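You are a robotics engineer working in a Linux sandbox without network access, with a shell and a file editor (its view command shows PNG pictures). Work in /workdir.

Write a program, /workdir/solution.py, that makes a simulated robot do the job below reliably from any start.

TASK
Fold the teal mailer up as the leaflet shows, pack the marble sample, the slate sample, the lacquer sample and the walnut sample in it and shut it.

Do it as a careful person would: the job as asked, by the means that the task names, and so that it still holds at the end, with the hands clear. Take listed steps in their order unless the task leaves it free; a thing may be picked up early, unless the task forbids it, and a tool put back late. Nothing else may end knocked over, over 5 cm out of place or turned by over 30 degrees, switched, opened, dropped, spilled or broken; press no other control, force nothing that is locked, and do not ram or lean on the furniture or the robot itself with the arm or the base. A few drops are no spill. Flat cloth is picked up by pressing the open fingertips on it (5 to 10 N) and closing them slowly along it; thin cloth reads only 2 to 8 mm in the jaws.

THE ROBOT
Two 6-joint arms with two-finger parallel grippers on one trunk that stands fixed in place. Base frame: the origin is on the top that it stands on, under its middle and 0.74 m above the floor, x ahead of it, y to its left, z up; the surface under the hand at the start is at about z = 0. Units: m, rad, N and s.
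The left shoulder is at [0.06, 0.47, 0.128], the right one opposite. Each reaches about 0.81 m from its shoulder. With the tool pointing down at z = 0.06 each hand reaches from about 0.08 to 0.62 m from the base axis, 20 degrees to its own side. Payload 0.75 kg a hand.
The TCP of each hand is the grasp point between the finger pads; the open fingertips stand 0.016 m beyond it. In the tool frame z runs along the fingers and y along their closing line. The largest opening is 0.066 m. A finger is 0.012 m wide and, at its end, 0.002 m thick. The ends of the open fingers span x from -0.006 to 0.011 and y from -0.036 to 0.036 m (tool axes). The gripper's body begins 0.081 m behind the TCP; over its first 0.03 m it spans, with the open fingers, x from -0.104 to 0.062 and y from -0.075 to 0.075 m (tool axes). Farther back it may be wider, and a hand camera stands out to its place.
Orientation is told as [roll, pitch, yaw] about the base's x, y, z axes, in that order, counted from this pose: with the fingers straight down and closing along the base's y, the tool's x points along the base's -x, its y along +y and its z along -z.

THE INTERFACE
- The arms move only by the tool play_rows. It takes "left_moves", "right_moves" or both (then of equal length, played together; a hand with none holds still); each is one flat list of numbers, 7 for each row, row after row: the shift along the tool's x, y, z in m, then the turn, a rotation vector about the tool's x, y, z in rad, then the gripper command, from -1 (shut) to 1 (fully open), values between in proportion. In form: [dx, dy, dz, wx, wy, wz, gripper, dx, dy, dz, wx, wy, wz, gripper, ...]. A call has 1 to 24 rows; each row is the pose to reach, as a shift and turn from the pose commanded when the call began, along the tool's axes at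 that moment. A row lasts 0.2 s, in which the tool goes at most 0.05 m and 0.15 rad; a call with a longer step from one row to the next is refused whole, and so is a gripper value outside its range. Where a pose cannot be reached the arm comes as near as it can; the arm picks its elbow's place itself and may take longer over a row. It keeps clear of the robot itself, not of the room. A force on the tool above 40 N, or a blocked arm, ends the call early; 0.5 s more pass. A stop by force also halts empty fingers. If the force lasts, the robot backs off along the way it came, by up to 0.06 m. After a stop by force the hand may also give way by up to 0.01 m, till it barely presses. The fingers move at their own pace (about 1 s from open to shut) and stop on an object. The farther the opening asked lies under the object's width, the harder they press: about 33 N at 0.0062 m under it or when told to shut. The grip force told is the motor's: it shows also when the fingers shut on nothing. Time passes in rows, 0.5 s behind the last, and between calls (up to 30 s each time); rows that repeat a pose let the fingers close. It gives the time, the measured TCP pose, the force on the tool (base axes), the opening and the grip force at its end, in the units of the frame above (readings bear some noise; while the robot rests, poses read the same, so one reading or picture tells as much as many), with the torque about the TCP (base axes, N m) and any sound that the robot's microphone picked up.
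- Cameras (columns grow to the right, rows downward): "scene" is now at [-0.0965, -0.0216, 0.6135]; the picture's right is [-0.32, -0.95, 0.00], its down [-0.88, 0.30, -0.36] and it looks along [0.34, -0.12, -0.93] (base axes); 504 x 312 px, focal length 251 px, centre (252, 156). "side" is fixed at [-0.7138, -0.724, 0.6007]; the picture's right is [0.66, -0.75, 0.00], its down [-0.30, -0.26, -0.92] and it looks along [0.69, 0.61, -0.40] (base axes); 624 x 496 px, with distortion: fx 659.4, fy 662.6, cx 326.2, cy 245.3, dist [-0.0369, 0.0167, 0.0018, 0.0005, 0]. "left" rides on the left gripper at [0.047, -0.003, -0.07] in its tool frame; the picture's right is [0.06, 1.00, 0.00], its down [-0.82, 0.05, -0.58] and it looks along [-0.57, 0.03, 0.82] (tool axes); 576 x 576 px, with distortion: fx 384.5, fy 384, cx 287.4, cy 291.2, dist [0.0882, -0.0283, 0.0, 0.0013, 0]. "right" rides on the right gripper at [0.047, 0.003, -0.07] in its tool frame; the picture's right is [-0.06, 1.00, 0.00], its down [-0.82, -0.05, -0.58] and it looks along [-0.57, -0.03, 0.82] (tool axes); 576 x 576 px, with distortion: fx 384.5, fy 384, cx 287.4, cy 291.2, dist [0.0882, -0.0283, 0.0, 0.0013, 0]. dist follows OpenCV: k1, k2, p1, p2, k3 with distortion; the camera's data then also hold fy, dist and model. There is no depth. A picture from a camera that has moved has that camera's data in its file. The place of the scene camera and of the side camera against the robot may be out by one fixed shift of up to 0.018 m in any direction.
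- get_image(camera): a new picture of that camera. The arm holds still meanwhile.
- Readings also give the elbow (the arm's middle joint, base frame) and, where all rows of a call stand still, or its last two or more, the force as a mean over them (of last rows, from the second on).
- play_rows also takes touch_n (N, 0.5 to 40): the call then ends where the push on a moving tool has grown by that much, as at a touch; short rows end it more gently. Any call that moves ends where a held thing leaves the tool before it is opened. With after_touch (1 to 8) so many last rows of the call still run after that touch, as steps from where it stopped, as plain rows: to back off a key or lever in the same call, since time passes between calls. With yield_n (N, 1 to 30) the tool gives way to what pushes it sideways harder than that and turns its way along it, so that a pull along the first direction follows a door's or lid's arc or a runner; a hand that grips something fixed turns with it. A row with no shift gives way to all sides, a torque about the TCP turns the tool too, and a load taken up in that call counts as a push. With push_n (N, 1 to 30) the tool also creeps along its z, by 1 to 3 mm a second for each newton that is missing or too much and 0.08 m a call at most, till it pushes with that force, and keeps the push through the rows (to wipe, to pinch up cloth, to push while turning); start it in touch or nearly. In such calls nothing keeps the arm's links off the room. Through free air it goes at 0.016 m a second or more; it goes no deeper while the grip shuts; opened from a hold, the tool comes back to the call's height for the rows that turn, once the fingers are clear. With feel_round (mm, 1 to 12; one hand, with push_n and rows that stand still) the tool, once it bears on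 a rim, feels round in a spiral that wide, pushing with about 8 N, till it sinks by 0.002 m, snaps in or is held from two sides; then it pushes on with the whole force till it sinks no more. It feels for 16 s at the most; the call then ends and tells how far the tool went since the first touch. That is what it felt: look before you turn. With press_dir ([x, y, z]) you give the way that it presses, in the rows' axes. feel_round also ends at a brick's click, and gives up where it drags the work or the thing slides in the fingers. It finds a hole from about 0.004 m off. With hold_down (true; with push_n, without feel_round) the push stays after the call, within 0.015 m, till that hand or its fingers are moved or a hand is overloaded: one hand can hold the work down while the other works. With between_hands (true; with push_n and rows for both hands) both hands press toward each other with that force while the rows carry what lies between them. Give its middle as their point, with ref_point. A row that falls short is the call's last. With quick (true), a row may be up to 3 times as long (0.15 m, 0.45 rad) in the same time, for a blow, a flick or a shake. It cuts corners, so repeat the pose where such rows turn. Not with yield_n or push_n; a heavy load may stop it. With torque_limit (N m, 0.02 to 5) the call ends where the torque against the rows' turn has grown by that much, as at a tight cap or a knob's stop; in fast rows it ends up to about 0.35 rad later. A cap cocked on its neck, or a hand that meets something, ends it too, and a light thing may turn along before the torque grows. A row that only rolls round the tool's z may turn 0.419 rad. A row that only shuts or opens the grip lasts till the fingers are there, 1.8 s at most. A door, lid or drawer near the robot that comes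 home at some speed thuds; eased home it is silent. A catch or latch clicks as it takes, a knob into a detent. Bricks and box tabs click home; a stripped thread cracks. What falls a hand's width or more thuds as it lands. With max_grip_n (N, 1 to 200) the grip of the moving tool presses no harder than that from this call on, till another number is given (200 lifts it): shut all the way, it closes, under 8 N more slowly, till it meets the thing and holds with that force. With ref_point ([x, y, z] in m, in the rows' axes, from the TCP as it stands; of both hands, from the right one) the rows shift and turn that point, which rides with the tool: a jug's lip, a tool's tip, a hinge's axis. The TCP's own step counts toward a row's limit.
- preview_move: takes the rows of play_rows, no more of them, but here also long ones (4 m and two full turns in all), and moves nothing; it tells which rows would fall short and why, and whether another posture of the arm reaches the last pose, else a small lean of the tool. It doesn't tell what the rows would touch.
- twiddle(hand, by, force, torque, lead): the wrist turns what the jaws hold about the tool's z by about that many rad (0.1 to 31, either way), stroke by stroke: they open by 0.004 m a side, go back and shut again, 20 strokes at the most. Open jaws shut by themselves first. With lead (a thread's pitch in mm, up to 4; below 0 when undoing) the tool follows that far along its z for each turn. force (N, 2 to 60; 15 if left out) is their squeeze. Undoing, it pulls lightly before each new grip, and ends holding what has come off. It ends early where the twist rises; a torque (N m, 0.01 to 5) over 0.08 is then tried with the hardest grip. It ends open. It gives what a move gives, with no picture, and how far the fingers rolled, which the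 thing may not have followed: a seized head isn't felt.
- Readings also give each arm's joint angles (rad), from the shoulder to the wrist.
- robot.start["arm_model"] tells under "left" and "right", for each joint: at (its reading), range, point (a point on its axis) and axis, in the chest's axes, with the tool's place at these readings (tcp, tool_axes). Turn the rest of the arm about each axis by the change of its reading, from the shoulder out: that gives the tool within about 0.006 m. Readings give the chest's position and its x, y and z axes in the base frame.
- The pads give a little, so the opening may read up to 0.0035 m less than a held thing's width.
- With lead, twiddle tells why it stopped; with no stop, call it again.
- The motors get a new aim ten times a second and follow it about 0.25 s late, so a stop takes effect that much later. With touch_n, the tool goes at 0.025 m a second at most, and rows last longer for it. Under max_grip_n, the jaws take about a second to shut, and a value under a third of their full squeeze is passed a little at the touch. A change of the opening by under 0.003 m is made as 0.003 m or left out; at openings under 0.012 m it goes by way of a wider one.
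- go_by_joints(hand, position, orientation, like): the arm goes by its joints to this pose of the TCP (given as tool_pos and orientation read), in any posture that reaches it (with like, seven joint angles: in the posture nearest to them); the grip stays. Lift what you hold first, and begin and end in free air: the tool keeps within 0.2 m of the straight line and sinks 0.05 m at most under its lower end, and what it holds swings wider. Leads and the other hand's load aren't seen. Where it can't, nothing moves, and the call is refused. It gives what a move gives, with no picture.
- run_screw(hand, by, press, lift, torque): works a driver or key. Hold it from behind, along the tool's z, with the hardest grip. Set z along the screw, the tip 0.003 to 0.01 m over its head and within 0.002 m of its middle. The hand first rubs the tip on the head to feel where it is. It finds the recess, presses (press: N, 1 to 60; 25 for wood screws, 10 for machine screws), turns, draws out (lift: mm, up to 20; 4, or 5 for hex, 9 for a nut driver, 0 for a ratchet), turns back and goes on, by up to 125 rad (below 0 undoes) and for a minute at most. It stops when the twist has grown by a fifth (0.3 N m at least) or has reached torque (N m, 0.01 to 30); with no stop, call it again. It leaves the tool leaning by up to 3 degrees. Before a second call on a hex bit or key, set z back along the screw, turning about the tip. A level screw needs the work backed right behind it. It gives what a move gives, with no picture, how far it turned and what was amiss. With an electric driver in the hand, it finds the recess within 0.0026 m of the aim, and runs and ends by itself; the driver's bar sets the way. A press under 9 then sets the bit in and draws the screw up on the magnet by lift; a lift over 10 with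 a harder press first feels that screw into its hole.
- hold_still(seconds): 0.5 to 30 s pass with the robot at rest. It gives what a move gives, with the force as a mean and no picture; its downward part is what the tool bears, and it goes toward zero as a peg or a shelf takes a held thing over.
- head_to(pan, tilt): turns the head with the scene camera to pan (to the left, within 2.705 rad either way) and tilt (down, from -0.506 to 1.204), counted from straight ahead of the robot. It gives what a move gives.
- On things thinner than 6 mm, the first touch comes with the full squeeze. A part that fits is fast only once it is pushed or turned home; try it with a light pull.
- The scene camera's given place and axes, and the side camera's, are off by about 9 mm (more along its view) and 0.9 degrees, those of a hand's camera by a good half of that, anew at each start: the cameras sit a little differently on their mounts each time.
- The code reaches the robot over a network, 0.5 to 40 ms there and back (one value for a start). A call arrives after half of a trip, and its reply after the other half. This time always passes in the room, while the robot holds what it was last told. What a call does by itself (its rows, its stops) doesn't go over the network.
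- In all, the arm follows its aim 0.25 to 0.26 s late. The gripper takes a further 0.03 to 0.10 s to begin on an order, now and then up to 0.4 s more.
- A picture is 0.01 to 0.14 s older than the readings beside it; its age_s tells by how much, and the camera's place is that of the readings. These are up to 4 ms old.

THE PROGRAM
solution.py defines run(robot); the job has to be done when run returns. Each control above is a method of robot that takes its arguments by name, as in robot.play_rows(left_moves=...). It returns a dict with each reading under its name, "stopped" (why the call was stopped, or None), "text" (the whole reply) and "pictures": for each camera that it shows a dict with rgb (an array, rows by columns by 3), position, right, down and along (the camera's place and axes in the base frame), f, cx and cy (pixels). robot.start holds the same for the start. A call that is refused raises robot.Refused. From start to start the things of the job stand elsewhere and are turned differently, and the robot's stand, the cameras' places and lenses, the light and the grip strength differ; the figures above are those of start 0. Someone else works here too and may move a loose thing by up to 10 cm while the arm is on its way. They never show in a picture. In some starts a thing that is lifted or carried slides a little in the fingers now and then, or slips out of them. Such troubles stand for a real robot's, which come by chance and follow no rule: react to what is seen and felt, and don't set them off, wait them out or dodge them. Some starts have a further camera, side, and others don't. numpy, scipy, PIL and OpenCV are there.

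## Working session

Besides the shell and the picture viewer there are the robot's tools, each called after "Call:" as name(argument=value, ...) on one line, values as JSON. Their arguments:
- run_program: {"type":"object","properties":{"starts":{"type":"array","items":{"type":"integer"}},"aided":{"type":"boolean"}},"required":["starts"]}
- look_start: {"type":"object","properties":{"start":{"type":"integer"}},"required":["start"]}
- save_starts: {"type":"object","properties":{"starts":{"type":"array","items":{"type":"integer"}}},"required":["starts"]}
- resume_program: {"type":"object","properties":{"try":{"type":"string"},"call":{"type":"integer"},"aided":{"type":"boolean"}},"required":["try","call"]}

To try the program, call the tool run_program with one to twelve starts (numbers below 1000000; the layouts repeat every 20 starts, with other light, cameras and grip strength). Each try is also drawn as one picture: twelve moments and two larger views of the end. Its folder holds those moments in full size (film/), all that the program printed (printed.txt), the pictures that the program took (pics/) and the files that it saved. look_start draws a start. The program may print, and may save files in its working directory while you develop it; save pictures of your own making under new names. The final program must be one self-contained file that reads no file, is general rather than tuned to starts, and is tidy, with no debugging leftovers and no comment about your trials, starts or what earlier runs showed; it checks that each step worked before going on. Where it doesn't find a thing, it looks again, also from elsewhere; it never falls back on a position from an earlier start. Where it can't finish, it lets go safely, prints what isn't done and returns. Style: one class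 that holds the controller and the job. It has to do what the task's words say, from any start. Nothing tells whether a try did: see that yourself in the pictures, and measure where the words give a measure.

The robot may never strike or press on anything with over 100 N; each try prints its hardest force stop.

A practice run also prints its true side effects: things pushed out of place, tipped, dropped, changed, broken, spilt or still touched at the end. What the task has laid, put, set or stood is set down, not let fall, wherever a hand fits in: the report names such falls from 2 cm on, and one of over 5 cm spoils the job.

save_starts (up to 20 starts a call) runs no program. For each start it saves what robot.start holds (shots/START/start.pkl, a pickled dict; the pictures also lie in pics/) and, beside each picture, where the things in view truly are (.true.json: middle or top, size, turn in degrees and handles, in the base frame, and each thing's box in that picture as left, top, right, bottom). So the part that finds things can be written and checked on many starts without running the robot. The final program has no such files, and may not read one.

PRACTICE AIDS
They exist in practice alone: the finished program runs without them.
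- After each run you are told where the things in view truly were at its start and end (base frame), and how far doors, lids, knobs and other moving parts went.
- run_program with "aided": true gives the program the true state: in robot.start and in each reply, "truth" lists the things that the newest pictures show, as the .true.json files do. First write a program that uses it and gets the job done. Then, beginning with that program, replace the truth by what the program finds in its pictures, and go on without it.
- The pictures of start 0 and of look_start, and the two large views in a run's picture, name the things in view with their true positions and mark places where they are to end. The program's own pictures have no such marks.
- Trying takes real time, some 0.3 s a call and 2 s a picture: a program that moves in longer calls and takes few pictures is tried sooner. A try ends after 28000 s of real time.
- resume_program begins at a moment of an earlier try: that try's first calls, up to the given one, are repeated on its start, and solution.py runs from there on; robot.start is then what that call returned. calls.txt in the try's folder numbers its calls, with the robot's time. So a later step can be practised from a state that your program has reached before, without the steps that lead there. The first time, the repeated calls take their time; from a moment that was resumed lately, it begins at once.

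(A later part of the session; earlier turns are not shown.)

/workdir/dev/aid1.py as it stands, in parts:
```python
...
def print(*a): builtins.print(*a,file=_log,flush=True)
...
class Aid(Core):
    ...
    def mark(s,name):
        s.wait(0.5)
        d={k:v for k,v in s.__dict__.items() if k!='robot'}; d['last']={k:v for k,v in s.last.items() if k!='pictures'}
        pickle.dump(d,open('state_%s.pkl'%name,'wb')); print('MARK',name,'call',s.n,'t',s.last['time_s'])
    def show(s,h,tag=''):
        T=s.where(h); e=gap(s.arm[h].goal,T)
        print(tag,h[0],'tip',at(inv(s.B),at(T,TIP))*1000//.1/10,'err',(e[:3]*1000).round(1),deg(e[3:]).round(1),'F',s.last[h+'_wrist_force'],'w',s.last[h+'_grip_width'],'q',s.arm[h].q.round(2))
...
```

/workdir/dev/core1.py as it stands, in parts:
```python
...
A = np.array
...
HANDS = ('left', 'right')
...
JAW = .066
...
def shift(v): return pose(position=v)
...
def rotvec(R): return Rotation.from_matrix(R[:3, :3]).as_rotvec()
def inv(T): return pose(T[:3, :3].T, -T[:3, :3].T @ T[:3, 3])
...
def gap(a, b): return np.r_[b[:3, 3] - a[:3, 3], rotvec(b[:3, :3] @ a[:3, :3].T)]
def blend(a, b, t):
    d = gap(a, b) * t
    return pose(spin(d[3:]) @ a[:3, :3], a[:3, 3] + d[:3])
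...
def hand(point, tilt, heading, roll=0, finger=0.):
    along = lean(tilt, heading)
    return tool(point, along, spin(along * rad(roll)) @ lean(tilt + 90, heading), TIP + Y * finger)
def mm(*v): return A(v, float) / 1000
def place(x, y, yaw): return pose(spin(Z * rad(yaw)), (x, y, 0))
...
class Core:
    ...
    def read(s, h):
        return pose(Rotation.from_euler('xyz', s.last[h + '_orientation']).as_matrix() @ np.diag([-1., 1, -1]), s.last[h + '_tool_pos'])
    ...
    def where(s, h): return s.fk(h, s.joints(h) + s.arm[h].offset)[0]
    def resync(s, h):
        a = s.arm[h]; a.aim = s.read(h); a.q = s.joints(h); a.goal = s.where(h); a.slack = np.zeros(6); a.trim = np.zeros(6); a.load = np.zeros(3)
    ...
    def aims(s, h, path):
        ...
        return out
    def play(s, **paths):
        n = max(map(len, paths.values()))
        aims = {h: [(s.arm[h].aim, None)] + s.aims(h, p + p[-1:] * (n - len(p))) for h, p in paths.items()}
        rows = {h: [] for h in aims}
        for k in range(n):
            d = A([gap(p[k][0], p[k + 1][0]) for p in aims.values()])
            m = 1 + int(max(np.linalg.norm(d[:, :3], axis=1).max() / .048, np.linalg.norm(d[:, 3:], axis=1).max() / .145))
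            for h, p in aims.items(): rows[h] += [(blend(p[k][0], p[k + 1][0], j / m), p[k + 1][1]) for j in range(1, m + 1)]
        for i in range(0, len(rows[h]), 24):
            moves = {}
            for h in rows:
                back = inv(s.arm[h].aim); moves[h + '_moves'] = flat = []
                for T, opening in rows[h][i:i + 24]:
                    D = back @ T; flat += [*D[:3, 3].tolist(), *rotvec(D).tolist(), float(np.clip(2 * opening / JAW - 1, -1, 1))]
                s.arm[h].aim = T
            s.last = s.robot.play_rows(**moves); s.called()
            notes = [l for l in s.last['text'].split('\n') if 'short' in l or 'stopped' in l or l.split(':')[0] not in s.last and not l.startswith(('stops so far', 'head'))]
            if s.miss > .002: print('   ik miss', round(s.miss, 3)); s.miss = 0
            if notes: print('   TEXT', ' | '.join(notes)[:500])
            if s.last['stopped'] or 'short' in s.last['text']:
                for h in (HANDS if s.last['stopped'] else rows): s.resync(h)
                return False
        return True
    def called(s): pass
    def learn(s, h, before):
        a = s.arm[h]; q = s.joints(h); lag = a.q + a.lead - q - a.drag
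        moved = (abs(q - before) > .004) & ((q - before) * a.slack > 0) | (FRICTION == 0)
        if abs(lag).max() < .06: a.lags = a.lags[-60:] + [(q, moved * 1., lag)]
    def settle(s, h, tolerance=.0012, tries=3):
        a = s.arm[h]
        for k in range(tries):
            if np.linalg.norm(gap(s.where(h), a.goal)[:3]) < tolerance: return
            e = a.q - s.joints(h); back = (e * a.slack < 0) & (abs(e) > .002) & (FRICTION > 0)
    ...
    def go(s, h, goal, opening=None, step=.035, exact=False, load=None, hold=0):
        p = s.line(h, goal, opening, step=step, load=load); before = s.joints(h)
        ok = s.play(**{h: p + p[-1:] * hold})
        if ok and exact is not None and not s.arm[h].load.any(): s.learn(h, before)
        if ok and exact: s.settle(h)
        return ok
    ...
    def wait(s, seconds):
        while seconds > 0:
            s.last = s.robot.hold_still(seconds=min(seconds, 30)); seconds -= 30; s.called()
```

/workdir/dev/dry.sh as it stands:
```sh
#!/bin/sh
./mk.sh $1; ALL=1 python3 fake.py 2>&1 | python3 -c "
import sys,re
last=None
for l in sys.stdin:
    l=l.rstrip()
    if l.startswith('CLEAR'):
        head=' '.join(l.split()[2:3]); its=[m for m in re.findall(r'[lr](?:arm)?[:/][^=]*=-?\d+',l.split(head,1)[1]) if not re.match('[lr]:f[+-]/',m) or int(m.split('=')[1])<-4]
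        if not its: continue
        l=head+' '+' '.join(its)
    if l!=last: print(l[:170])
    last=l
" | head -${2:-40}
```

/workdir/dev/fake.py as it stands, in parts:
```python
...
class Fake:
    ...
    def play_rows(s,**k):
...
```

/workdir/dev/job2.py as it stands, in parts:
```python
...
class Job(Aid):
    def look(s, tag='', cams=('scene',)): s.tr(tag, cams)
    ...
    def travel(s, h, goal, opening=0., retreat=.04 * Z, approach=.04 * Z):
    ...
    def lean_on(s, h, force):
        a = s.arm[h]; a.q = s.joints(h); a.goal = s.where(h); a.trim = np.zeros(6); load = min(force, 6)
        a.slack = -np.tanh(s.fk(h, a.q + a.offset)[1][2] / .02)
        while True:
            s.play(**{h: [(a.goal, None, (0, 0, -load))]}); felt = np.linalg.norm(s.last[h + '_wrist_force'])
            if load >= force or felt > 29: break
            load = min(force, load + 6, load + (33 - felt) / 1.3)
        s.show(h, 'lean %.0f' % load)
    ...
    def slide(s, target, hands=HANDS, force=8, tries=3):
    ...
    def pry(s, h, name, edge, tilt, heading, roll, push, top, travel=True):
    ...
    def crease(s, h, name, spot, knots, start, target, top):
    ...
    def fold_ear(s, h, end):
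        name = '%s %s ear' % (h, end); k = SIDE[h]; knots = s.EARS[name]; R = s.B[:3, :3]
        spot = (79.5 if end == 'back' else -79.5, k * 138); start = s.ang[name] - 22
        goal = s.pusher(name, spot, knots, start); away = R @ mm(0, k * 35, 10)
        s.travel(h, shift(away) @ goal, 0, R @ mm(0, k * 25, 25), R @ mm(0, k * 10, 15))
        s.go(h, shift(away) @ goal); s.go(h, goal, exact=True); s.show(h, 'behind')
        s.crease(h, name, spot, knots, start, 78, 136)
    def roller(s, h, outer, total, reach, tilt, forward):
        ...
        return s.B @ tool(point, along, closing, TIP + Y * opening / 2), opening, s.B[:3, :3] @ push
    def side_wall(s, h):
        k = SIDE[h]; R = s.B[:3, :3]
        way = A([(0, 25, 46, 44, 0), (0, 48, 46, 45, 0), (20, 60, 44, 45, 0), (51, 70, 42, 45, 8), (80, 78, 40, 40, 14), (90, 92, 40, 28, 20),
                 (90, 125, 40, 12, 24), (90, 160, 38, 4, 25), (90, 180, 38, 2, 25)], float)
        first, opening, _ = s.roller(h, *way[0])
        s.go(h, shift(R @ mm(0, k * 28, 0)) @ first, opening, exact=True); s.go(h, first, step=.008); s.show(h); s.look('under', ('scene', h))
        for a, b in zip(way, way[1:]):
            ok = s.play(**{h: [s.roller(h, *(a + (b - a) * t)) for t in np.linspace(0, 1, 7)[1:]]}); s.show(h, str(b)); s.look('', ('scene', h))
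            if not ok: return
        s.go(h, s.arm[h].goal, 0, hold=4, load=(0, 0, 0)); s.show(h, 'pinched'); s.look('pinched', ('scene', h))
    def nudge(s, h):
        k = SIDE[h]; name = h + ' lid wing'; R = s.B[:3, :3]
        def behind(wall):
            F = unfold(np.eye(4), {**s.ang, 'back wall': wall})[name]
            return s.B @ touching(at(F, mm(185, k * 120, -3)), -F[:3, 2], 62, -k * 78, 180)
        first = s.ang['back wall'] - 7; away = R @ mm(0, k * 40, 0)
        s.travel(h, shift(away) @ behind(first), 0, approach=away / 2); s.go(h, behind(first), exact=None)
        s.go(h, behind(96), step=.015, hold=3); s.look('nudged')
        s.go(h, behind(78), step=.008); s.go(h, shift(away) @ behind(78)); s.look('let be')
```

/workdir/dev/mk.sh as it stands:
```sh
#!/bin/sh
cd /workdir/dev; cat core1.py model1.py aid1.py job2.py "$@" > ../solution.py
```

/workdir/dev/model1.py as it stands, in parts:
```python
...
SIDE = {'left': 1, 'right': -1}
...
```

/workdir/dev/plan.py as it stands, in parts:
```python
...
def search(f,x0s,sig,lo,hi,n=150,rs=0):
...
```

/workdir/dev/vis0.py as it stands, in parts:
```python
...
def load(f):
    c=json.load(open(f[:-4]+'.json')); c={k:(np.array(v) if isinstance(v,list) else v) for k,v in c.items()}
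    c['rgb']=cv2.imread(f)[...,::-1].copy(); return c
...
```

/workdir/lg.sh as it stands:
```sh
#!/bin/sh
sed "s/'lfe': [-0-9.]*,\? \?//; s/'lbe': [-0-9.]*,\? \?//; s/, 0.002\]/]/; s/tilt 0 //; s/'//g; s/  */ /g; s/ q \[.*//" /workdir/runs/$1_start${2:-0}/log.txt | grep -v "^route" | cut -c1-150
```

```bash
cd /workdir; ./lg.sh 041
```

```text
TR start t 276.4 [0.259, 0.208] -0.5 {rfe: 88.8, fwa: 89.9, rbe: 78.6, bwa: 73.0}
lean 5 r tip [ -24.3 -219.1 25.1] err [-0.1 -0. -0.1] [-0.1 -0.1 0.1] F [-0.7, -2.7, 9.8] w 0.0648
slid r tip [ -21.9 -208.8 25.3] err [ 3. -5. 0.1] [-0.5 0.2 -0.5] F [-3.8, -19.6, 12.3] w 0.066
pried r tip [ -18.9 -169.7 84.3] err [ 6. -0.3 4.2] [ 0.4 -0.3 -0.6] F [-1.0, -9.8, 8.0] w 0.0651
TR pried t 296.9 [0.26, 0.212] 0.3 {fwa: 90.5, riwa: 58.3, rwat: 7.8, rfe: 88.7, rbe: 78.6}
TR side off t 297.7 [0.26, 0.212] 0.2 {fwa: 90.5, riwa: 25.4, rfe: 88.7, rbe: 78.6, bwa: 73.0}
TR slid t 299.0 [0.273, 0.188] -0.0 {fwa: 90.1, riwa: 25.4, rfe: 88.7, rbe: 78.6, bwa: 73.0}
slid l tip [-62.6 52.4 32.8] err [ 1.4 2.1 -0.5] [ 0.3 -0.1 0.1] F [-3.7, 5.6, 8.8] w 0.0018
lean 15 l tip [-62.7 52.5 32.8] err [-0.1 0.1 -0. ] [-0. -0. -0.] F [0.1, -5.4, 17.6] w 0.0018
MARK pried call 240 t 302.2
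TR nudged t 314.1 [0.273, 0.188, 0.004] -0.0 tilt 2 {rlwi: 5.5, fwa: 92.2, rbe: 78.6, lowa: 0.6, bwa: 92.2, l: 2.7, riwa: 25.4}
TR let be t 316.5 [0.273, 0.188] 0.0 {fwa: 90.0, rlwi: 1.5, lowa: 0.6, rbe: 78.6, bwa: 88.9, riwa: 25.4, }
MARK nudged call 250 t 317.5
 r tip [ -17.7 -220.2 9.5] err [ 2.3 -5.2 -0.5] [-0.3 -0.2 0.1] F [-3.8, -17.2, 6.3] w 0.0
TR under t 329.6 [0.273, 0.19] 0.2 {riwa: 24.1, fwa: 90.3, rwat: -0.6, bwa: 88.6, rfe: 88.7, rbe: 78.6, }
[ 0. 48. 46. 45. 0.] r tip [ -16.5 -210. 25.3] err [3.5 1.2 0.8] [ 0.1 0.2 -0.6] F [0.6, -0.9, -3.8] w 0.024
TR t 331.3 [0.274, 0.193] 0.9 {riwa: 41.6, fwa: 90.8, rwat: 6.1, rowa: 2.7, rfe: 88.7, rbe: 78.6, bwa: 88.4, }
[20. 60. 44. 45. 0.] r tip [ -19.2 -196.3 43.4] err [ 0.9 -0.4 -2.7] [-0. 0.3 -0.2] F [0.2, -2.8, -3.0] w 0.0657
TR t 333.1 [0.274, 0.193] 0.9 {riwa: 52.8, rwat: 11.0, fwa: 90.8, rowa: 18.5, rfe: 88.7, rbe: 78.6, bwa: 88.3}
[51. 70. 42. 45. 8.] r tip [ -19.4 -143.4 70.6] err [0.7 0.7 0.6] [ 0.2 0.4 -0.4] F [-2.0, -6.2, 0.9] w 0.066
TR t 334.8 [0.274, 0.193] 0.9 {riwa: 56.1, rwat: 11.7, fwa: 90.7, rowa: 52.4, rfe: 88.7, rbe: 82.2, rlwi: 1.4}
[80. 78. 40. 40. 14.] r tip [-18.5 -98.3 64.4] err [ 1.5 -0.5 -1. ] [-0.1 0.1 -0.2] F [-0.8, -6.4, 2.8] w 0.066
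TR t 336.6 [0.274, 0.193] 0.9 {rwat: 12.3, riwa: 67.5, rowa: 78.1, rfe: 88.9, fwa: 90.6, rbe: 87.2, rlwi: 1.4, bwa: 82.4}
[90. 92. 40. 28. 20.] r tip [-18.9 -78.3 58.1] err [ 1.1 0.2 -1.3] [-0.1 -0. -0.1] F [-2.4, -13.0, 4.6] w 0.0495
TR t 338.3 [0.274, 0.193] 0.9 {rwat: 13.1, riwa: 78.8, rfe: 90.2, rowa: 90.4, fwa: 90.6, rbe: 90.2, rlwi: 1.4, bwa: 82.3}
 TEXT stopped in row 6 (right hand): the held thing left the tool; the commanded pose is now the measured one
[ 90. 125. 40. 12. 24.] r tip [-16.7 -81.3 43.9] err [0. 0. 0.] [0. 0. 0.] F [-0.3, -1.9, -0.1] w 0.0378
TR t 340.5 [0.275, 0.193] 0.9 {rwat: 11.0, riwa: 113.8, rfe: 90.0, rowa: 90.4, fwa: 90.5, rbe: 90.0, rlwi: 1.4, bwa: 82.3}
MARK pinched call 279 t 341.6
TR let go t 342.7 [0.276, 0.194] 1.1 {rwat: 9.8, riwa: 126.3, rowa: 90.4, rfe: 90.0, fwa: 90.6, rbe: 90.0, rlwi: 1.4, bwa: 82.3}
```

```bash
cd /workdir/dev; cat > exp42.py <<'E'
def run(robot):
    s=Job(robot,('041_start0','pinched')); s.look('start'); s.lean_on('left',15); h='right'
    way = A([(90, 125, 40, 12, 24), (90, 145, 38, 8, 25), (90, 160, 38, 4, 25), (90, 170, 38, 3, 25), (90, 180, 38, 2, 25)], float)
    for a, b in zip(way, way[1:]):
        ok = s.play(**{h: [s.roller(h, *(a + (b - a) * t)) for t in np.linspace(0, 1, 5)[1:]]}); s.show(h, str(b)); s.look('', ('scene', h))
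    s.go(h, s.arm[h].goal, 0, hold=4, load=(0, 0, 0)); s.show(h, 'pinched'); s.look('pinched', ('scene', h)); s.mark('pinched')
    s.wait(8); s.look('dwelt',('scene',h))
    s.go('right',s.arm['right'].goal,.04,hold=2); s.look('let go',('scene','right'))
E
./mk.sh exp42.py
```

```text
(no output)
```

Call:
resume_program(try="041_start0", call=279, aided=true)

```text
start 0: the program ran to its end; ended at 362 s after 26 calls; force stops 0; side effects: mailer front is still touched; mailer right inner is still touched; picture: runs/042_start0/film.png
truly, at the start (base frame, m): teal mailer middle [0.125, 0.146, 0.002], turned -92.0 degrees; marble sample middle [0.141, -0.23, 0.014], turned 179.0 degrees; teal mailer inside top [0.129, 0.146, 0.003], turned -92.0 degrees; slate sample middle [0.056, -0.318, 0.014], turned 179.0 degrees; lacquer sample middle [0.063, -0.225, 0.014], turned 173.0 degrees; walnut sample middle [0.134, -0.324, 0.014], turned 173.0 degrees; fingertip towel middle [0.454, 0.679, 0.019], its own corners [[0.475, 0.755, 0.003], [0.546, 0.674, 0.003], [0.334, 0.617, 0.003], [0.465, 0.736, 0.029]], 33% lying open; teal mailer left lid wing middle [0.315, 0.249, 0.002], turned to 0.0 degrees (shut 90.0, open 0.0); blue pyjama top middle [0.324, -0.4, 0.029], its own corners (two of the hem, then the upper outer ends) [[0.372, -0.42, 0.002], [0.306, -0.414, 0.001], [0.238, -0.42, 0.001], [0.389, -0.362, 0.001]], the middle of its top edge [0.269, -0.385, 0.022], 20% lying open; fingertip towel middle [0.28, 0.71, 0.023], its own corners [[0.336, 0.695, 0.003], [0.292, 0.608, 0.003], [0.227, 0.621, 0.003], [0.358, 0.745, 0.003]], 27% lying open; teal mailer left back ear middle [0.222, 0.265, 0.002], turned to 0.0 degrees (shut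 90.0, open 0.0); teal mailer left inner wall middle [0.133, 0.345, 0.002], turned to 0.0 degrees (shut 90.0, open 0.0); teal mailer left wall top middle [0.132, 0.311, 0.002], turned to 0.0 degrees (shut 90.0, open 0.0); sample board middle [0.098, -0.274, 0.005], turned 176.0 degrees; teal mailer left outer wall middle [0.13, 0.276, 0.002], turned to 0.0 degrees (shut 90.0, open 0.0); teal mailer tuck flap middle [0.397, 0.135, 0.002], turned to -0.0 degrees (shut 90.0, open 0.0)
truly, at the end (base frame, m): teal mailer middle [0.274, 0.195, 0.002], turned -89.0 degrees; marble sample middle [0.141, -0.23, 0.014], turned 179.0 degrees; slate sample middle [0.056, -0.318, 0.014], turned 179.0 degrees; lacquer sample middle [0.063, -0.225, 0.014], turned 173.0 degrees; walnut sample middle [0.134, -0.324, 0.014], turned 173.0 degrees; teal mailer right front ear middle [0.243, 0.099, 0.031], turned to 89.5 degrees (shut 90.0, open 0.0); teal mailer right inner wall middle [0.276, 0.115, 0.043], turned to 107.0 degrees (shut 90.0, open 0.0); teal mailer right outer wall middle [0.276, 0.096, 0.033], turned to 88.3 degrees (shut 90.0, open 0.0); teal mailer right wall top middle [0.276, 0.097, 0.067], turned to 43.2 degrees (shut 90.0, open 0.0); teal mailer front wall middle [0.213, 0.194, 0.033], turned to 90.7 degrees (shut 90.0, open 0.0); teal mailer left front ear middle [0.204, 0.315, 0.032], turned to -15.6 degrees (shut 90.0, open 0.0); teal mailer left outer wall middle [0.272, 0.325, 0.002], turned to 0.4 degrees (shut 90.0, open 0.0); teal mailer right lid wing middle [0.351, 0.086, 0.125], turned to 1.4 degrees (shut 90.0, open 0.0); teal mailer back wall middle [0.34, 0.196, 0.033], turned to 83.0 degrees (shut 90.0, open 0.0); teal mailer left wall top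 middle [0.272, 0.36, 0.002], turned to 0.0 degrees (shut 90.0, open 0.0); teal mailer left back ear middle [0.345, 0.317, 0.031], turned to -16.1 degrees (shut 90.0, open 0.0)
truly, parts that move: teal mailer left lid wing turns from 90 (shut) to 0 (open) degrees: 0 at the start, 0 to 0.2 on the way, 0.2 at the end; teal mailer left back ear turns from 90 (shut) to 0 (open) degrees: 0 at the start, -16.2 to 0 on the way, -16.1 at the end; teal mailer left inner wall turns from 90 (shut) to 0 (open) degrees: 0 at the start, 0 to 0 on the way, -0 at the end; teal mailer left wall top turns from 90 (shut) to 0 (open) degrees: 0 at the start, 0 to 0 on the way, 0 at the end; teal mailer left outer wall turns from 90 (shut) to 0 (open) degrees: 0 at the start, 0 to 0.6 on the way, 0.4 at the end; teal mailer tuck flap turns from 90 (shut) to 0 (open) degrees: -0 at the start, -0 to -0 on the way, -0 at the end; teal mailer right front ear turns from 90 (shut) to 0 (open) degrees: 88.8 at the start, 88.7 to 90.8 on the way, 89.5 at the end; teal mailer right outer wall turns from 90 (shut) to 0 (open) degrees: 0 at the start, -0.1 to 90.5 on the way, 88.3 at the end
```

```bash
cd /workdir; ./lg.sh 042
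```

```text
TR start t 341.6 [0.275, 0.193] 0.9 {rwat: 10.7, riwa: 114.1, rfe: 90.0, rowa: 90.4, fwa: 90.5, rbe: 90.0, rlwi: 1.4, bwa: 82.3}
lean 15 l tip [-62.7 52.6 32.8] err [-0.3 0.3 -0. ] [-0.2 0.3 -0.1] F [2.9, -3.1, 12.7] w 0.0018
 TEXT stopped in row 4 (right hand): the held thing left the tool; the commanded pose is now the measured one
[ 90. 145. 38. 8. 25.] r tip [-16.2 -85.6 41.2] err [0. 0. 0.] [0. 0. 0.] F [0.6, 7.2, 4.5] w 0.027
TR t 345.5 [0.275, 0.195] 1.3 {rwat: 8.8, riwa: 131.2, rowa: 90.4, rfe: 90.0, fwa: 90.1, rbe: 90.0, rlwi: 1.4, bwa: 82.3}
[ 90. 160. 38. 4. 25.] r tip [-17.2 -88.9 40. ] err [3. 1.1 5.8] [ 1.2 0.5 -0.3] F [-1.3, -13.6, 2.5] w 0.0216
TR t 346.9 [0.275, 0.195] 1.3 {rwat: 14.5, riwa: 134.0, rowa: 90.4, rfe: 90.0, fwa: 90.4, rlwi: 1.4, bwa: 82.4}
[ 90. 170. 38. 3. 25.] r tip [-17.3 -90.9 39.6] err [2.7 1.5 8.3] [ 1.2 0.1 -0.5] F [0.3, -4.7, 5.8] w 0.0177
TR t 348.2 [0.275, 0.195] 1.3 {rwat: 25.2, riwa: 131.1, rowa: 90.4, rfe: 90.1, fwa: 90.4, rlwi: 1.4, bwa: 82.6}
[ 90. 180. 38. 2. 25.] r tip [-17.2 -93.8 39.4] err [ 2.8 1.5 10.3] [ 1.1 -0.2 -0.2] F [-1.6, -9.4, 5.0] w 0.0117
TR t 350.2 [0.275, 0.195] 1.2 {rwat: 44.1, riwa: 125.8, rowa: 90.4, rfe: 90.8, fwa: 90.5, rlwi: 1.4, bwa: 82.9}
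pinched r tip [-17. -95.4 39. ] err [2.9 0.4 9.8] [ 0.5 -0.2 -0.2] F [-1.0, -9.5, 7.0] w 0.0087
TR pinched t 351.7 [0.275, 0.195] 1.2 {rwat: 53.0, riwa: 124.0, rowa: 90.5, rfe: 90.1, fwa: 90.5, rlwi: 1.4, bwa: 83.0}
MARK pinched call 299 t 352.8
TR dwelt t 361.3 [0.275, 0.195] 1.2 {rwat: 58.5, riwa: 121.0, rowa: 90.4, rfe: 89.9, fwa: 90.6, rlwi: 1.4, bwa: 83.0}
TR let go t 362.4 [0.274, 0.195] 0.9 {rfe: 89.5, riwa: 107.0, rowa: 88.3, rwat: 43.2, fwa: 90.7, rlwi: 1.4, bwa: 83.0, }
```

```bash
cd /workdir/dev; sed -i 's/s.last = s.robot.play_rows(\*\*moves); s.called()/s.last = s.robot.play_rows(**moves, **getattr(s, "options", {})); s.called()/' core1.py
cat > exp43.py <<'E'
def run(robot):
    s=Job(robot,('042_start0','pinched')); s.look('start'); h='right'; a=s.arm[h]
    s.options={'max_grip_n':14}; s.lean_on(h,6); s.options={}
    print(s.last['right_gripper_force']); s.look('light',('scene',h))
    for f in (12,18,24,30):
        s.play(right=[(a.goal,None,(0,0,-f))]*2); s.show(h,'push %d'%f); s.look('',('scene',h))
    s.play(right=[(a.goal,None,(0,0,0))]*2); s.mark('pushed')
    s.go('right',s.where(h),.04,hold=2); s.look('let go',('scene','right'))
E
./mk.sh exp43.py
```

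```text
(no output)
```

Call:
resume_program(try="042_start0", call=299, aided=true)

```text
start 0: the program ran to its end; ended at 361 s after 21 calls; force stops 0; side effects: mailer front is still touched; mailer right inner is still touched; picture: runs/043_start0/film.png
truly, at the start (base frame, m): teal mailer middle [0.125, 0.146, 0.002], turned -92.0 degrees; marble sample middle [0.141, -0.23, 0.014], turned 179.0 degrees; teal mailer inside top [0.129, 0.146, 0.003], turned -92.0 degrees; slate sample middle [0.056, -0.318, 0.014], turned 179.0 degrees; lacquer sample middle [0.063, -0.225, 0.014], turned 173.0 degrees; walnut sample middle [0.134, -0.324, 0.014], turned 173.0 degrees; fingertip towel middle [0.454, 0.679, 0.019], its own corners [[0.475, 0.755, 0.003], [0.546, 0.674, 0.003], [0.334, 0.617, 0.003], [0.465, 0.736, 0.029]], 33% lying open; teal mailer left lid wing middle [0.315, 0.249, 0.002], turned to 0.0 degrees (shut 90.0, open 0.0); blue pyjama top middle [0.324, -0.4, 0.029], its own corners (two of the hem, then the upper outer ends) [[0.372, -0.42, 0.002], [0.306, -0.414, 0.001], [0.238, -0.42, 0.001], [0.389, -0.362, 0.001]], the middle of its top edge [0.269, -0.385, 0.022], 20% lying open; fingertip towel middle [0.28, 0.71, 0.023], its own corners [[0.336, 0.695, 0.003], [0.292, 0.608, 0.003], [0.227, 0.621, 0.003], [0.358, 0.745, 0.003]], 27% lying open; teal mailer left back ear middle [0.222, 0.265, 0.002], turned to 0.0 degrees (shut 90.0, open 0.0); teal mailer left inner wall middle [0.133, 0.345, 0.002], turned to 0.0 degrees (shut 90.0, open 0.0); teal mailer left wall top middle [0.132, 0.311, 0.002], turned to 0.0 degrees (shut 90.0, open 0.0); sample board middle [0.098, -0.274, 0.005], turned 176.0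 degrees; teal mailer left outer wall middle [0.13, 0.276, 0.002], turned to 0.0 degrees (shut 90.0, open 0.0); teal mailer tuck flap middle [0.397, 0.135, 0.002], turned to -0.0 degrees (shut 90.0, open 0.0)
truly, at the end (base frame, m): teal mailer middle [0.273, 0.192, 0.002], turned -90.0 degrees; marble sample middle [0.141, -0.23, 0.014], turned 179.0 degrees; slate sample middle [0.056, -0.318, 0.014], turned 179.0 degrees; lacquer sample middle [0.063, -0.225, 0.014], turned 173.0 degrees; walnut sample middle [0.134, -0.324, 0.014], turned 173.0 degrees; teal mailer right front ear middle [0.239, 0.097, 0.032], turned to 89.5 degrees (shut 90.0, open 0.0); teal mailer right outer wall middle [0.273, 0.093, 0.033], turned to 89.6 degrees (shut 90.0, open 0.0); teal mailer right inner wall middle [0.273, 0.107, 0.039], turned to 115.0 degrees (shut 90.0, open 0.0); teal mailer right wall top middle [0.273, 0.096, 0.067], turned to 49.3 degrees (shut 90.0, open 0.0); teal mailer front wall middle [0.211, 0.192, 0.033], turned to 90.3 degrees (shut 90.0, open 0.0); teal mailer left front ear middle [0.204, 0.313, 0.032], turned to -15.6 degrees (shut 90.0, open 0.0); teal mailer left outer wall middle [0.273, 0.322, 0.002], turned to 0.4 degrees (shut 90.0, open 0.0); teal mailer back wall middle [0.338, 0.192, 0.033], turned to 83.0 degrees (shut 90.0, open 0.0); teal mailer left wall top middle [0.273, 0.357, 0.003], turned to 0.0 degrees (shut 90.0, open 0.0); teal mailer right lid wing middle [0.348, 0.081, 0.125], turned to 1.4 degrees (shut 90.0, open 0.0); teal mailer left back ear middle [0.346, 0.313, 0.031], turned to -16.1 degrees (shut 90.0, open 0.0)
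truly, parts that move: teal mailer left lid wing turns from 90 (shut) to 0 (open) degrees: 0 at the start, 0 to 0 on the way, 0 at the end; teal mailer left back ear turns from 90 (shut) to 0 (open) degrees: 0 at the start, -16.1 to 0 on the way, -16.1 at the end; teal mailer left inner wall turns from 90 (shut) to 0 (open) degrees: 0 at the start, 0 to 0 on the way, 0 at the end; teal mailer left wall top turns from 90 (shut) to 0 (open) degrees: 0 at the start, 0 to 0 on the way, 0 at the end; teal mailer left outer wall turns from 90 (shut) to 0 (open) degrees: 0 at the start, 0 to 0.5 on the way, 0.4 at the end; teal mailer tuck flap turns from 90 (shut) to 0 (open) degrees: -0 at the start, -0 to -0 on the way, -0 at the end; teal mailer right wall top turns from 90 (shut) to 0 (open) degrees: 10.7 at the start, 8.8 to 60.9 on the way, 49.3 at the end; teal mailer right inner wall turns from 90 (shut) to 0 (open) degrees: 114.1 at the start, 114.1 to 134.1 on the way, 115 at the end
```

```bash
cd /workdir; ./lg.sh 043
```

```text
TR start t 352.8 [0.275, 0.195] 1.2 {rwat: 55.2, riwa: 122.9, rowa: 90.5, rfe: 90.0, fwa: 90.6, rlwi: 1.4, bwa: 83.0}
lean 6 r tip [-17. -95.3 38.7] err [ 0.1 0.2 -0. ] [ 0.2 0.4 -0.1] F [0.0, -6.4, 12.5] w 0.0087
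15.3
TR light t 353.5 [0.275, 0.195] 1.2 {rwat: 56.6, riwa: 121.5, rowa: 90.4, rfe: 90.0, fwa: 90.6, rlwi: 1.4, bwa: 83.0}
push 12 r tip [-17.3 -95.6 36.7] err [-0. -0.1 -2.1] [ 0.2 1. -0.3] F [1.2, -4.1, 18.6] w 0.0087
TR t 354.5 [0.275, 0.195] 1.2 {rwat: 59.1, riwa: 120.4, rowa: 90.4, rfe: 90.0, fwa: 90.6, rlwi: 1.4, bwa: 83.0}
push 18 r tip [-18.2 -95.6 30.9] err [-0.6 -0.1 -7.8] [ 0.1 2.1 -0.7] F [3.4, 5.1, 19.1] w 0.009
TR t 355.4 [0.275, 0.195] 1.2 {riwa: 119.4, rfe: 90.0, rwat: 60.2, rowa: 90.4, fwa: 90.6, rlwi: 1.4, bwa: 83.0}
push 24 r tip [-24.6 -98.3 13.5] err [ -6.5 -2.6 -25.2] [-0.9 3.9 -0.7] F [2.9, 3.1, 15.5] w 0.0087
TR t 356.9 [0.274, 0.192] 0.3 {rfe: 89.9, rowa: 90.4, riwa: 119.0, rwat: 60.6, fwa: 90.6, bwa: 83.0, rlwi: 1.4, }
push 30 r tip [-22.9 -96.7 12.9] err [ -7.3 -3.1 -25.7] [-0.9 4.4 -1. ] F [4.5, 3.6, 21.2] w 0.0087
TR t 357.9 [0.273, 0.192] 0.0 {rfe: 89.9, rowa: 90.4, riwa: 118.7, rwat: 60.9, fwa: 90.6, bwa: 83.0, rlwi: 1.4, }
MARK pushed call 317 t 360.1
TR let go t 361.2 [0.273, 0.192] -0.0 {rfe: 89.5, rowa: 89.6, riwa: 115.0, rwat: 49.3, fwa: 90.3, bwa: 83.0, rlwi: 1.4, }
```

```bash
cd /workdir/dev; cat > exp44.py <<'E'
def run(robot):
    s=Job(robot,('042_start0','pinched')); s.look('start'); h='right'; a=s.arm[h]
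    s.go(h,s.where(h),.05,hold=2); s.look('let go',('scene','right'))
    goal=s.B@hand(mm(-20,-94,71),18,90,-90)
    s.travel(h,goal,0,s.B[:3,:3]@mm(-15,0,50),.02*Z); s.look('away'); s.mark('away')
    s.go(h,shift(Z*.006)@goal,exact=True); s.show(h)
    s.go(h,shift(-Z*.002)@goal,step=.004,load=(0,1,-5)); s.show(h); s.look('',('scene',h))
    for f in (10,16,22,28):
        s.play(right=[(shift(-Z*.005)@goal,None,(0,1,-f))]*2); s.show(h,'push %d'%f); s.look('',('scene',h))
    s.go(h,shift(Z*.03)@goal,load=(0,0,0)); s.look('let go',('scene','right')); s.mark('pushed')
E
./dry.sh exp44.py
```

```text
route right cost 0.13 trials 6 rows 13 ends [0.028 0.017]
MARK away call 303 t 360.0
MARK pushed call 311 t 366.99999999999994
 time 366.99999999999994
```

Call:
resume_program(try="042_start0", call=299, aided=true)

```text
start 0: the program ran to its end; ended at 371 s after 31 calls; force stops 0; side effects: mailer front is still touched; picture: runs/044_start0/film.png
truly, at the start (base frame, m): teal mailer middle [0.125, 0.146, 0.002], turned -92.0 degrees; marble sample middle [0.141, -0.23, 0.014], turned 179.0 degrees; teal mailer inside top [0.129, 0.146, 0.003], turned -92.0 degrees; slate sample middle [0.056, -0.318, 0.014], turned 179.0 degrees; lacquer sample middle [0.063, -0.225, 0.014], turned 173.0 degrees; walnut sample middle [0.134, -0.324, 0.014], turned 173.0 degrees; fingertip towel middle [0.454, 0.679, 0.019], its own corners [[0.475, 0.755, 0.003], [0.546, 0.674, 0.003], [0.334, 0.617, 0.003], [0.465, 0.736, 0.029]], 33% lying open; teal mailer left lid wing middle [0.315, 0.249, 0.002], turned to 0.0 degrees (shut 90.0, open 0.0); blue pyjama top middle [0.324, -0.4, 0.029], its own corners (two of the hem, then the upper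 outer ends) [[0.372, -0.42, 0.002], [0.306, -0.414, 0.001], [0.238, -0.42, 0.001], [0.389, -0.362, 0.001]], the middle of its top edge [0.269, -0.385, 0.022], 20% lying open; fingertip towel middle [0.28, 0.71, 0.023], its own corners [[0.336, 0.695, 0.003], [0.292, 0.608, 0.003], [0.227, 0.621, 0.003], [0.358, 0.745, 0.003]], 27% lying open; teal mailer left back ear middle [0.222, 0.265, 0.002], turned to 0.0 degrees (shut 90.0, open 0.0); teal mailer left inner wall middle [0.133, 0.345, 0.002], turned to 0.0 degrees (shut 90.0, open 0.0); teal mailer left wall top middle [0.132, 0.311, 0.002], turned to 0.0 degrees (shut 90.0, open 0.0); sample board middle [0.098, -0.274, 0.005], turned 176.0 degrees; teal mailer left outer wall middle [0.13, 0.276, 0.002], turned to 0.0 degrees (shut 90.0, open 0.0); teal mailer tuck flap middle [0.397, 0.135, 0.002], turned to -0.0 degrees (shut 90.0, open 0.0)
truly, at the end (base frame, m): teal mailer middle [0.274, 0.194, 0.002], turned -89.0 degrees; marble sample middle [0.141, -0.23, 0.014], turned 179.0 degrees; teal mailer inside top [0.278, 0.194, 0.003], turned -89.0 degrees; slate sample middle [0.056, -0.318, 0.014], turned 179.0 degrees; lacquer sample middle [0.063, -0.225, 0.014], turned 173.0 degrees; walnut sample middle [0.134, -0.324, 0.014], turned 173.0 degrees; teal mailer front wall middle [0.213, 0.193, 0.033], turned to 90.8 degrees (shut 90.0, open 0.0); teal mailer right inner wall middle [0.275, 0.074, 0.069], turned to 76.2 degrees (shut 90.0, open 0.0); teal mailer left front ear middle [0.204, 0.314, 0.032], turned to -15.6 degrees (shut 90.0, open 0.0); teal mailer right front ear middle [0.241, 0.098, 0.031], turned to 88.7 degrees (shut 90.0, open 0.0); teal mailer right wall top middle [0.275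, 0.049, 0.049], turned to 25.8 degrees (shut 90.0, open 0.0); teal mailer right lid wing middle [0.348, 0.084, 0.125], turned to 1.4 degrees (shut 90.0, open 0.0); teal mailer right outer wall middle [0.275, 0.073, 0.024], turned to 44.3 degrees (shut 90.0, open 0.0); teal mailer left outer wall middle [0.272, 0.324, 0.002], turned to 0.4 degrees (shut 90.0, open 0.0); teal mailer lid middle [0.347, 0.195, 0.124], turned to 1.0 degrees (shut 90.0, open 0.0); teal mailer left wall top middle [0.272, 0.359, 0.002], turned to 0.0 degrees (shut 90.0, open 0.0)
truly, parts that move: teal mailer left lid wing turns from 90 (shut) to 0 (open) degrees: 0 at the start, 0 to 0 on the way, 0 at the end; teal mailer left back ear turns from 90 (shut) to 0 (open) degrees: 0 at the start, 0 to 0 on the way, 0 at the end; teal mailer left inner wall turns from 90 (shut) to 0 (open) degrees: 0 at the start, 0 to 0 on the way, 0 at the end; teal mailer left wall top turns from 90 (shut) to 0 (open) degrees: 0 at the start, 0 to 0 on the way, 0 at the end; teal mailer left outer wall turns from 90 (shut) to 0 (open) degrees: 0 at the start, 0 to 0.4 on the way, 0.4 at the end; teal mailer tuck flap turns from 90 (shut) to 0 (open) degrees: -0 at the start, -0 to -0 on the way, -0 at the end; teal mailer right wall top turns from 90 (shut) to 0 (open) degrees: 55.2 at the start, 25.8 to 55.2 on the way, 25.8 at the end; teal mailer right inner wall turns from 90 (shut) to 0 (open) degrees: 122.9 at the start, 76.2 to 122.9 on the way, 76.2 at the end
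```

```bash
cd /workdir; ./lg.sh 044
```

```text
TR start t 352.8 [0.275, 0.195] 1.2 {rwat: 55.2, riwa: 122.9, rowa: 90.5, rfe: 90.0, fwa: 90.6, rlwi: 1.4, bwa: 83.0}
TR let go t 354.4 [0.274, 0.194] 0.9 {rwat: 34.4, riwa: 101.6, rfe: 89.4, rowa: 86.2, fwa: 90.7, rlwi: 1.4, bwa: 83.0}
TR away t 360.4 [0.274, 0.194] 0.6 {riwa: 76.3, fwa: 90.8, rwat: 25.9, rfe: 88.8, rowa: 51.5, rlwi: 1.4, l: 1.0}
MARK away call 307 t 361.4
 r tip [-17.3 -95. 78.9] err [ 1.7 -1.2 2. ] [-0. -0.2 -0.2] F [2.5, 5.5, -1.3] w 0.0
 r tip [-20.2 -95.7 68.6] err [-1.1 -1.9 -0.3] [-0.3 -0.1 -0.2] F [-0.1, -1.6, 1.8] w 0.0
TR t 365.4 [0.274, 0.194] 0.7 {riwa: 87.3, rfe: 88.8, rwat: 27.5, fwa: 90.8, rowa: 49.0, rlwi: 1.4, bwa: 82.9, l: 1.0}
push 10 r tip [-20.1 -95.7 65.7] err [-1. -1.9 -0.2] [-0.3 -0.1 -0.1] F [1.3, 3.0, 10.3] w 0.0
TR t 366.3 [0.274, 0.194] 0.7 {riwa: 89.6, rwat: 28.2, fwa: 90.8, rowa: 48.7, rlwi: 1.4, bwa: 82.9, l: 1.0, rfe: 88.7}
push 16 r tip [-20. -96.4 65.4] err [-0.9 -2.5 -0.5] [-0.4 -0.1 0. ] F [-0.3, -1.1, 15.5] w 0.0
TR t 367.4 [0.274, 0.194] 0.7 {riwa: 89.8, rfe: 88.7, rwat: 28.2, fwa: 90.8, rowa: 48.1, rlwi: 1.4, bwa: 83.3}
push 22 r tip [-19.9 -96.6 65.2] err [-0.9 -2.7 -0.8] [-0.6 -0.4 0.1] F [0.6, 1.5, 22.7] w 0.0
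TR t 368.3 [0.274, 0.194] 0.7 {riwa: 90.0, rfe: 88.7, rwat: 28.3, fwa: 90.8, rowa: 47.8, rlwi: 1.4, bwa: 83.5}
push 28 r tip [-19.9 -97. 65. ] err [-0.9 -3. -1. ] [-0.7 -0.4 0.2] F [2.6, 5.5, 27.6] w 0.0
TR t 369.2 [0.274, 0.194] 0.7 {riwa: 90.0, rfe: 88.7, rwat: 28.6, fwa: 90.8, rowa: 47.4, rlwi: 1.4, bwa: 83.7}
TR let go t 370.4 [0.274, 0.194] 0.6 {riwa: 76.3, fwa: 90.8, rfe: 88.7, rwat: 25.8, rlwi: 1.4, rowa: 44.3, l: 1.0}
MARK pushed call 330 t 371.4
```

```bash
cd /workdir; python3 - <<'E'
import pickle
for r in ('041','042'):
    f=open(f'runs/{r}_start0/rec.pkl','rb'); out=[]
    while True:
        try: x=pickle.load(f)
        except EOFError: break
        if x[1]=='left': out.append((x[0],x[7][2]))
    print(out[-16:] if r=='041' else out[:16])
E
tail -12 runs/041_start0/calls.txt | cut -c1-150
```

```text
[(267, 22.1), (268, 22.1), (269, 22.1), (270, 22.7), (271, 22.7), (272, 22.7), (273, 23.3), (274, 23.3), (275, 23.3), (276, 1.8), (277, 1.8), (278, 1.8), (279, 0.8), (280, 3.0), (281, 3.0), (282, 3.0)]
[(280, 0.8), (281, 7.6), (282, 10.7), (283, 12.7), (284, 2.1), (285, 2.1), (286, 2.1), (287, 1.9), (288, 1.9), (289, 1.9), (290, 1.1), (291, 1.1), (292, 1.1), (293, 2.0), (294, 2.0), (295, 2.0)]
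271 336.6 s get_image
272 336.6 s get_image
273 338.3 s play_rows
274 338.3 s get_image
275 338.3 s get_image
276 340.5 s play_rows
277 340.6 s get_image
278 340.6 s get_image
279 341.6 s hold_still
280 342.7 s play_rows
281 342.7 s get_image
282 342.7 s get_image
```

```bash
cd /workdir/dev; python3 - <<'E'
s=open('core1.py').read()
a=s.index("    def play(s"); b=s.index("    def called")
s=s[:a]+'''    def play(s, **paths):
        n = max(map(len, paths.values()))
        return s.send({h: s.aims(h, p + p[-1:] * (n - len(p))) for h, p in paths.items()})
    def send(s, aims):
        rows = {h: [] for h in aims}; before = {h: s.arm[h].aim for h in aims}
        for k in range(len(next(iter(aims.values())))):
            d = A([gap(before[h], p[k][0]) for h, p in aims.items()])
            m = 1 + int(max(np.linalg.norm(d[:, :3], axis=1).max() / .048, np.linalg.norm(d[:, 3:], axis=1).max() / .145))
            for h, p in aims.items():
                rows[h] += [(blend(before[h], p[k][0], j / m), p[k][1]) for j in range(1, m + 1)]; before[h] = p[k][0]
        for i in range(0, len(rows[h]), 24):
            moves = {}
            for h in rows:
                back = inv(s.arm[h].aim); moves[h + '_moves'] = flat = []
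                for T, opening in rows[h][i:i + 24]:
                    D = back @ T; flat += [*D[:3, 3].tolist(), *rotvec(D).tolist(), float(np.clip(2 * opening / JAW - 1, -1, 1))]
                s.arm[h].aim = T
            s.last = s.robot.play_rows(**moves, **getattr(s, "options", {})); s.called()
            notes = [l for l in s.last['text'].split('\\n') if 'short' in l or 'stopped' in l or l.split(':')[0] not in s.last and not l.startswith(('stops so far', 'head'))]
            if s.miss > .002: print('   ik miss', round(s.miss, 3)); s.miss = 0
            if notes: print('   TEXT', ' | '.join(notes)[:500])
            if 'left the tool' in s.last['text']:
                done = i + int(re.search(r'in row (\\d+)', s.last['text'])[1]) - 1; n = len(rows[h]) - done
                rest = {h: rows[h][done:] if h in rows else [(a.aim, a.opening)] * n for h, a in s.arm.items()}
                for h in HANDS: s.arm[h].aim = s.read(h)
                return s.send(rest)
            if s.last['stopped'] or 'short' in s.last['text']:
                for h in (HANDS if s.last['stopped'] else rows): s.resync(h)
                return False
        return True
'''+s[b:]
open('core1.py','w').write(s)
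s=open('job2.py').read()
s=s.replace("s.crease(h, name, spot, knots, start, 78, 136)","s.crease(h, name, spot, knots, start, 87, 148 if end == 'back' else 138)")
s=s.replace("s.go(h, behind(96), step=.015, hold=3)","s.go(h, behind(94), step=.015, hold=3)")
a=s.index("    def side_wall"); b=s.index("    def nudge")
s=s[:a]+'''    def side_wall(s, h):
        k = SIDE[h]; R = s.B[:3, :3]
        way = A([(0, 36, 46, 44, 0), (0, 48, 46, 45, 0), (20, 60, 44, 45, 0), (51, 70, 42, 45, 8), (80, 78, 40, 40, 14), (90, 92, 40, 28, 20),
                 (90, 125, 40, 12, 24), (90, 160, 38, 4, 25), (90, 180, 38, 2, 25)], float)
        under = s.B @ hand(mm(-20, k * 212, 8), 45, -90 * k)
        s.travel(h, shift(R @ mm(0, k * 25, 0)) @ under, 0, R @ mm(-20, k * 10, 0)); s.go(h, shift(R @ mm(0, k * 25, 0)) @ under, exact=True); s.go(h, under, step=.008); s.show(h); s.look('under', ('scene', h))
        for a, b in zip(way, way[1:]):
            ok = s.play(**{h: [s.roller(h, *(a + (b - a) * t)) for t in np.linspace(0, 1, 7)[1:]]}); s.show(h, str(b)); s.look('', ('scene', h))
            if not ok: return
        s.go(h, s.arm[h].goal, 0, hold=4, load=(0, 0, 0)); s.show(h, 'pinched'); s.look('pinched', ('scene', h))
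'''+s[b:]
open('job2.py','w').write(s)
E
cat > exp45.py <<'E'
def run(robot):
    s=Job(robot,('040_start0','ears')); s.look('start'); h='right'; a=s.arm[h]
    s.fold_ear(h,'back')
    s.pry('right','right inner wall',mm(-25,-226,0),49,90,0,5,64); s.look('side off',('scene','right'))
    s.slide(place(.27,.19,0),['left']); s.mark('pried')
    s.nudge('right'); s.mark('nudged')
    s.side_wall('right'); s.mark('pinched')
    s.options={'max_grip_n':14}; s.lean_on(h,6); s.options={}
    for f in (12,18):
        s.play(right=[(a.goal,None,(0,0,-f))]*2); s.show(h,'push %d'%f); s.look('',('scene',h))
FAKE={'start':{'B':(.259,.208,0)},'slid':{'B':(.27,.19,0)},'side off':{'right inner wall':25},'nudged':{'back wall':90},'let be':{'back wall':86},'rest right back ear':{'right back ear':88}}
E
./dry.sh exp45.py
```

```text
route right cost 0.03 trials 0 rows 3 ends [0.03 0.03]
play<crease<fold_ear:434 r:f-/right back ear=-8 r:f+/right back ear=-7
play<crease<fold_ear:434 r:f+/right back ear=-12
play<crease<fold_ear:434 r:f+/right back ear=-12 r:f-/right back ear=-7
route right cost 0.14 trials 6 rows 14 ends [0.024 0.03 ]
play<slide:340 l:f+/front wall=-6
MARK pried call 244 t 319.69999999999993
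route right cost 0.17 trials 6 rows 17 ends [0.03  0.008]
play<go<nudge:465 r:f-/right lid wing=-5 r:f+/right lid wing=-5
play<go<nudge:466 r:f-/right lid wing=-6
MARK nudged call 252 t 334.2999999999999
route right cost 0.27 trials 9 rows 27 ends [ 0.028 -0.01 ]
MARK pinched call 267 t 361.5999999999998
 time 364.09999999999974
```

Call:
resume_program(try="040_start0", call=219, aided=true)

```text
start 0: the program ran to its end; ended at 379 s after 104 calls; force stops 0; side effects: mailer front is still touched; mailer right front ear is still touched; picture: runs/045_start0/film.png
truly, at the start (base frame, m): teal mailer middle [0.125, 0.146, 0.002], turned -92.0 degrees; marble sample middle [0.141, -0.23, 0.014], turned 179.0 degrees; teal mailer inside top [0.129, 0.146, 0.003], turned -92.0 degrees; slate sample middle [0.056, -0.318, 0.014], turned 179.0 degrees; lacquer sample middle [0.063, -0.225, 0.014], turned 173.0 degrees; walnut sample middle [0.134, -0.324, 0.014], turned 173.0 degrees; fingertip towel middle [0.454, 0.679, 0.019], its own corners [[0.475, 0.755, 0.003], [0.546, 0.674, 0.003], [0.334, 0.617, 0.003], [0.465, 0.736, 0.029]], 33% lying open; teal mailer left lid wing middle [0.315, 0.249, 0.002], turned to 0.0 degrees (shut 90.0, open 0.0); blue pyjama top middle [0.324, -0.4, 0.029], its own corners (two of the hem, then the upper outer ends) [[0.372, -0.42, 0.002], [0.306, -0.414, 0.001], [0.238, -0.42, 0.001], [0.389, -0.362, 0.001]], the middle of its top edge [0.269, -0.385, 0.022], 20% lying open; fingertip towel middle [0.28, 0.71, 0.023], its own corners [[0.336, 0.695, 0.003], [0.292, 0.608, 0.003], [0.227, 0.621, 0.003], [0.358, 0.745, 0.003]], 27% lying open; teal mailer left back ear middle [0.222, 0.265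, 0.002], turned to 0.0 degrees (shut 90.0, open 0.0); teal mailer left inner wall middle [0.133, 0.345, 0.002], turned to 0.0 degrees (shut 90.0, open 0.0); teal mailer left wall top middle [0.132, 0.311, 0.002], turned to 0.0 degrees (shut 90.0, open 0.0); sample board middle [0.098, -0.274, 0.005], turned 176.0 degrees; teal mailer left outer wall middle [0.13, 0.276, 0.002], turned to 0.0 degrees (shut 90.0, open 0.0); teal mailer tuck flap middle [0.397, 0.135, 0.002], turned to -0.0 degrees (shut 90.0, open 0.0)
truly, at the end (base frame, m): teal mailer middle [0.272, 0.19, 0.002], turned -91.0 degrees; marble sample middle [0.141, -0.23, 0.014], turned 179.0 degrees; slate sample middle [0.056, -0.318, 0.014], turned 179.0 degrees; lacquer sample middle [0.063, -0.225, 0.014], turned 173.0 degrees; walnut sample middle [0.134, -0.324, 0.014], turned 173.0 degrees; teal mailer right front ear middle [0.238, 0.095, 0.031], turned to 90.1 degrees (shut 90.0, open 0.0); teal mailer right outer wall middle [0.27, 0.06, 0.004], turned to 4.4 degrees (shut 90.0, open 0.0); teal mailer right back ear middle [0.306, 0.093, 0.033], turned to 87.3 degrees (shut 90.0, open 0.0); teal mailer front wall middle [0.211, 0.19, 0.033], turned to 92.2 degrees (shut 90.0, open 0.0); teal mailer left front ear middle [0.205, 0.312, 0.032], turned to -15.6 degrees (shut 90.0, open 0.0); teal mailer right wall top middle [0.27, 0.025, 0.007], turned to 1.8 degrees (shut 90.0, open 0.0); teal mailer right inner wall middle [0.27, 0.012, 0.036], turned to 64.6 degrees (shut 90.0, open 0.0); teal mailer left outer wall middle [0.273, 0.32, 0.002], turned to 0.5 degrees (shut 90.0, open 0.0); teal mailer right lid wing middle [0.337, 0.078, 0.125], turned to 1.4 degrees (shut 90.0, open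 0.0); teal mailer back wall middle [0.335, 0.189, 0.033], turned to 86.6 degrees (shut 90.0, open 0.0); teal mailer left wall top middle [0.273, 0.354, 0.002], turned to 0.0 degrees (shut 90.0, open 0.0)
truly, parts that move: teal mailer left lid wing turns from 90 (shut) to 0 (open) degrees: 0 at the start, 0 to 0.2 on the way, 0.2 at the end; teal mailer left back ear turns from 90 (shut) to 0 (open) degrees: 0 at the start, -16.2 to 0 on the way, -15.9 at the end; teal mailer left inner wall turns from 90 (shut) to 0 (open) degrees: 0 at the start, 0 to 0 on the way, -0 at the end; teal mailer left wall top turns from 90 (shut) to 0 (open) degrees: 0 at the start, 0 to 0 on the way, 0 at the end; teal mailer left outer wall turns from 90 (shut) to 0 (open) degrees: 0 at the start, 0 to 0.6 on the way, 0.5 at the end; teal mailer tuck flap turns from 90 (shut) to 0 (open) degrees: -0 at the start, -0 to -0 on the way, -0 at the end; teal mailer right front ear turns from 90 (shut) to 0 (open) degrees: 88.8 at the start, 71.2 to 91.3 on the way, 90.1 at the end; teal mailer right outer wall turns from 90 (shut) to 0 (open) degrees: 0 at the start, -0.1 to 13.6 on the way, 4.4 at the end
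```

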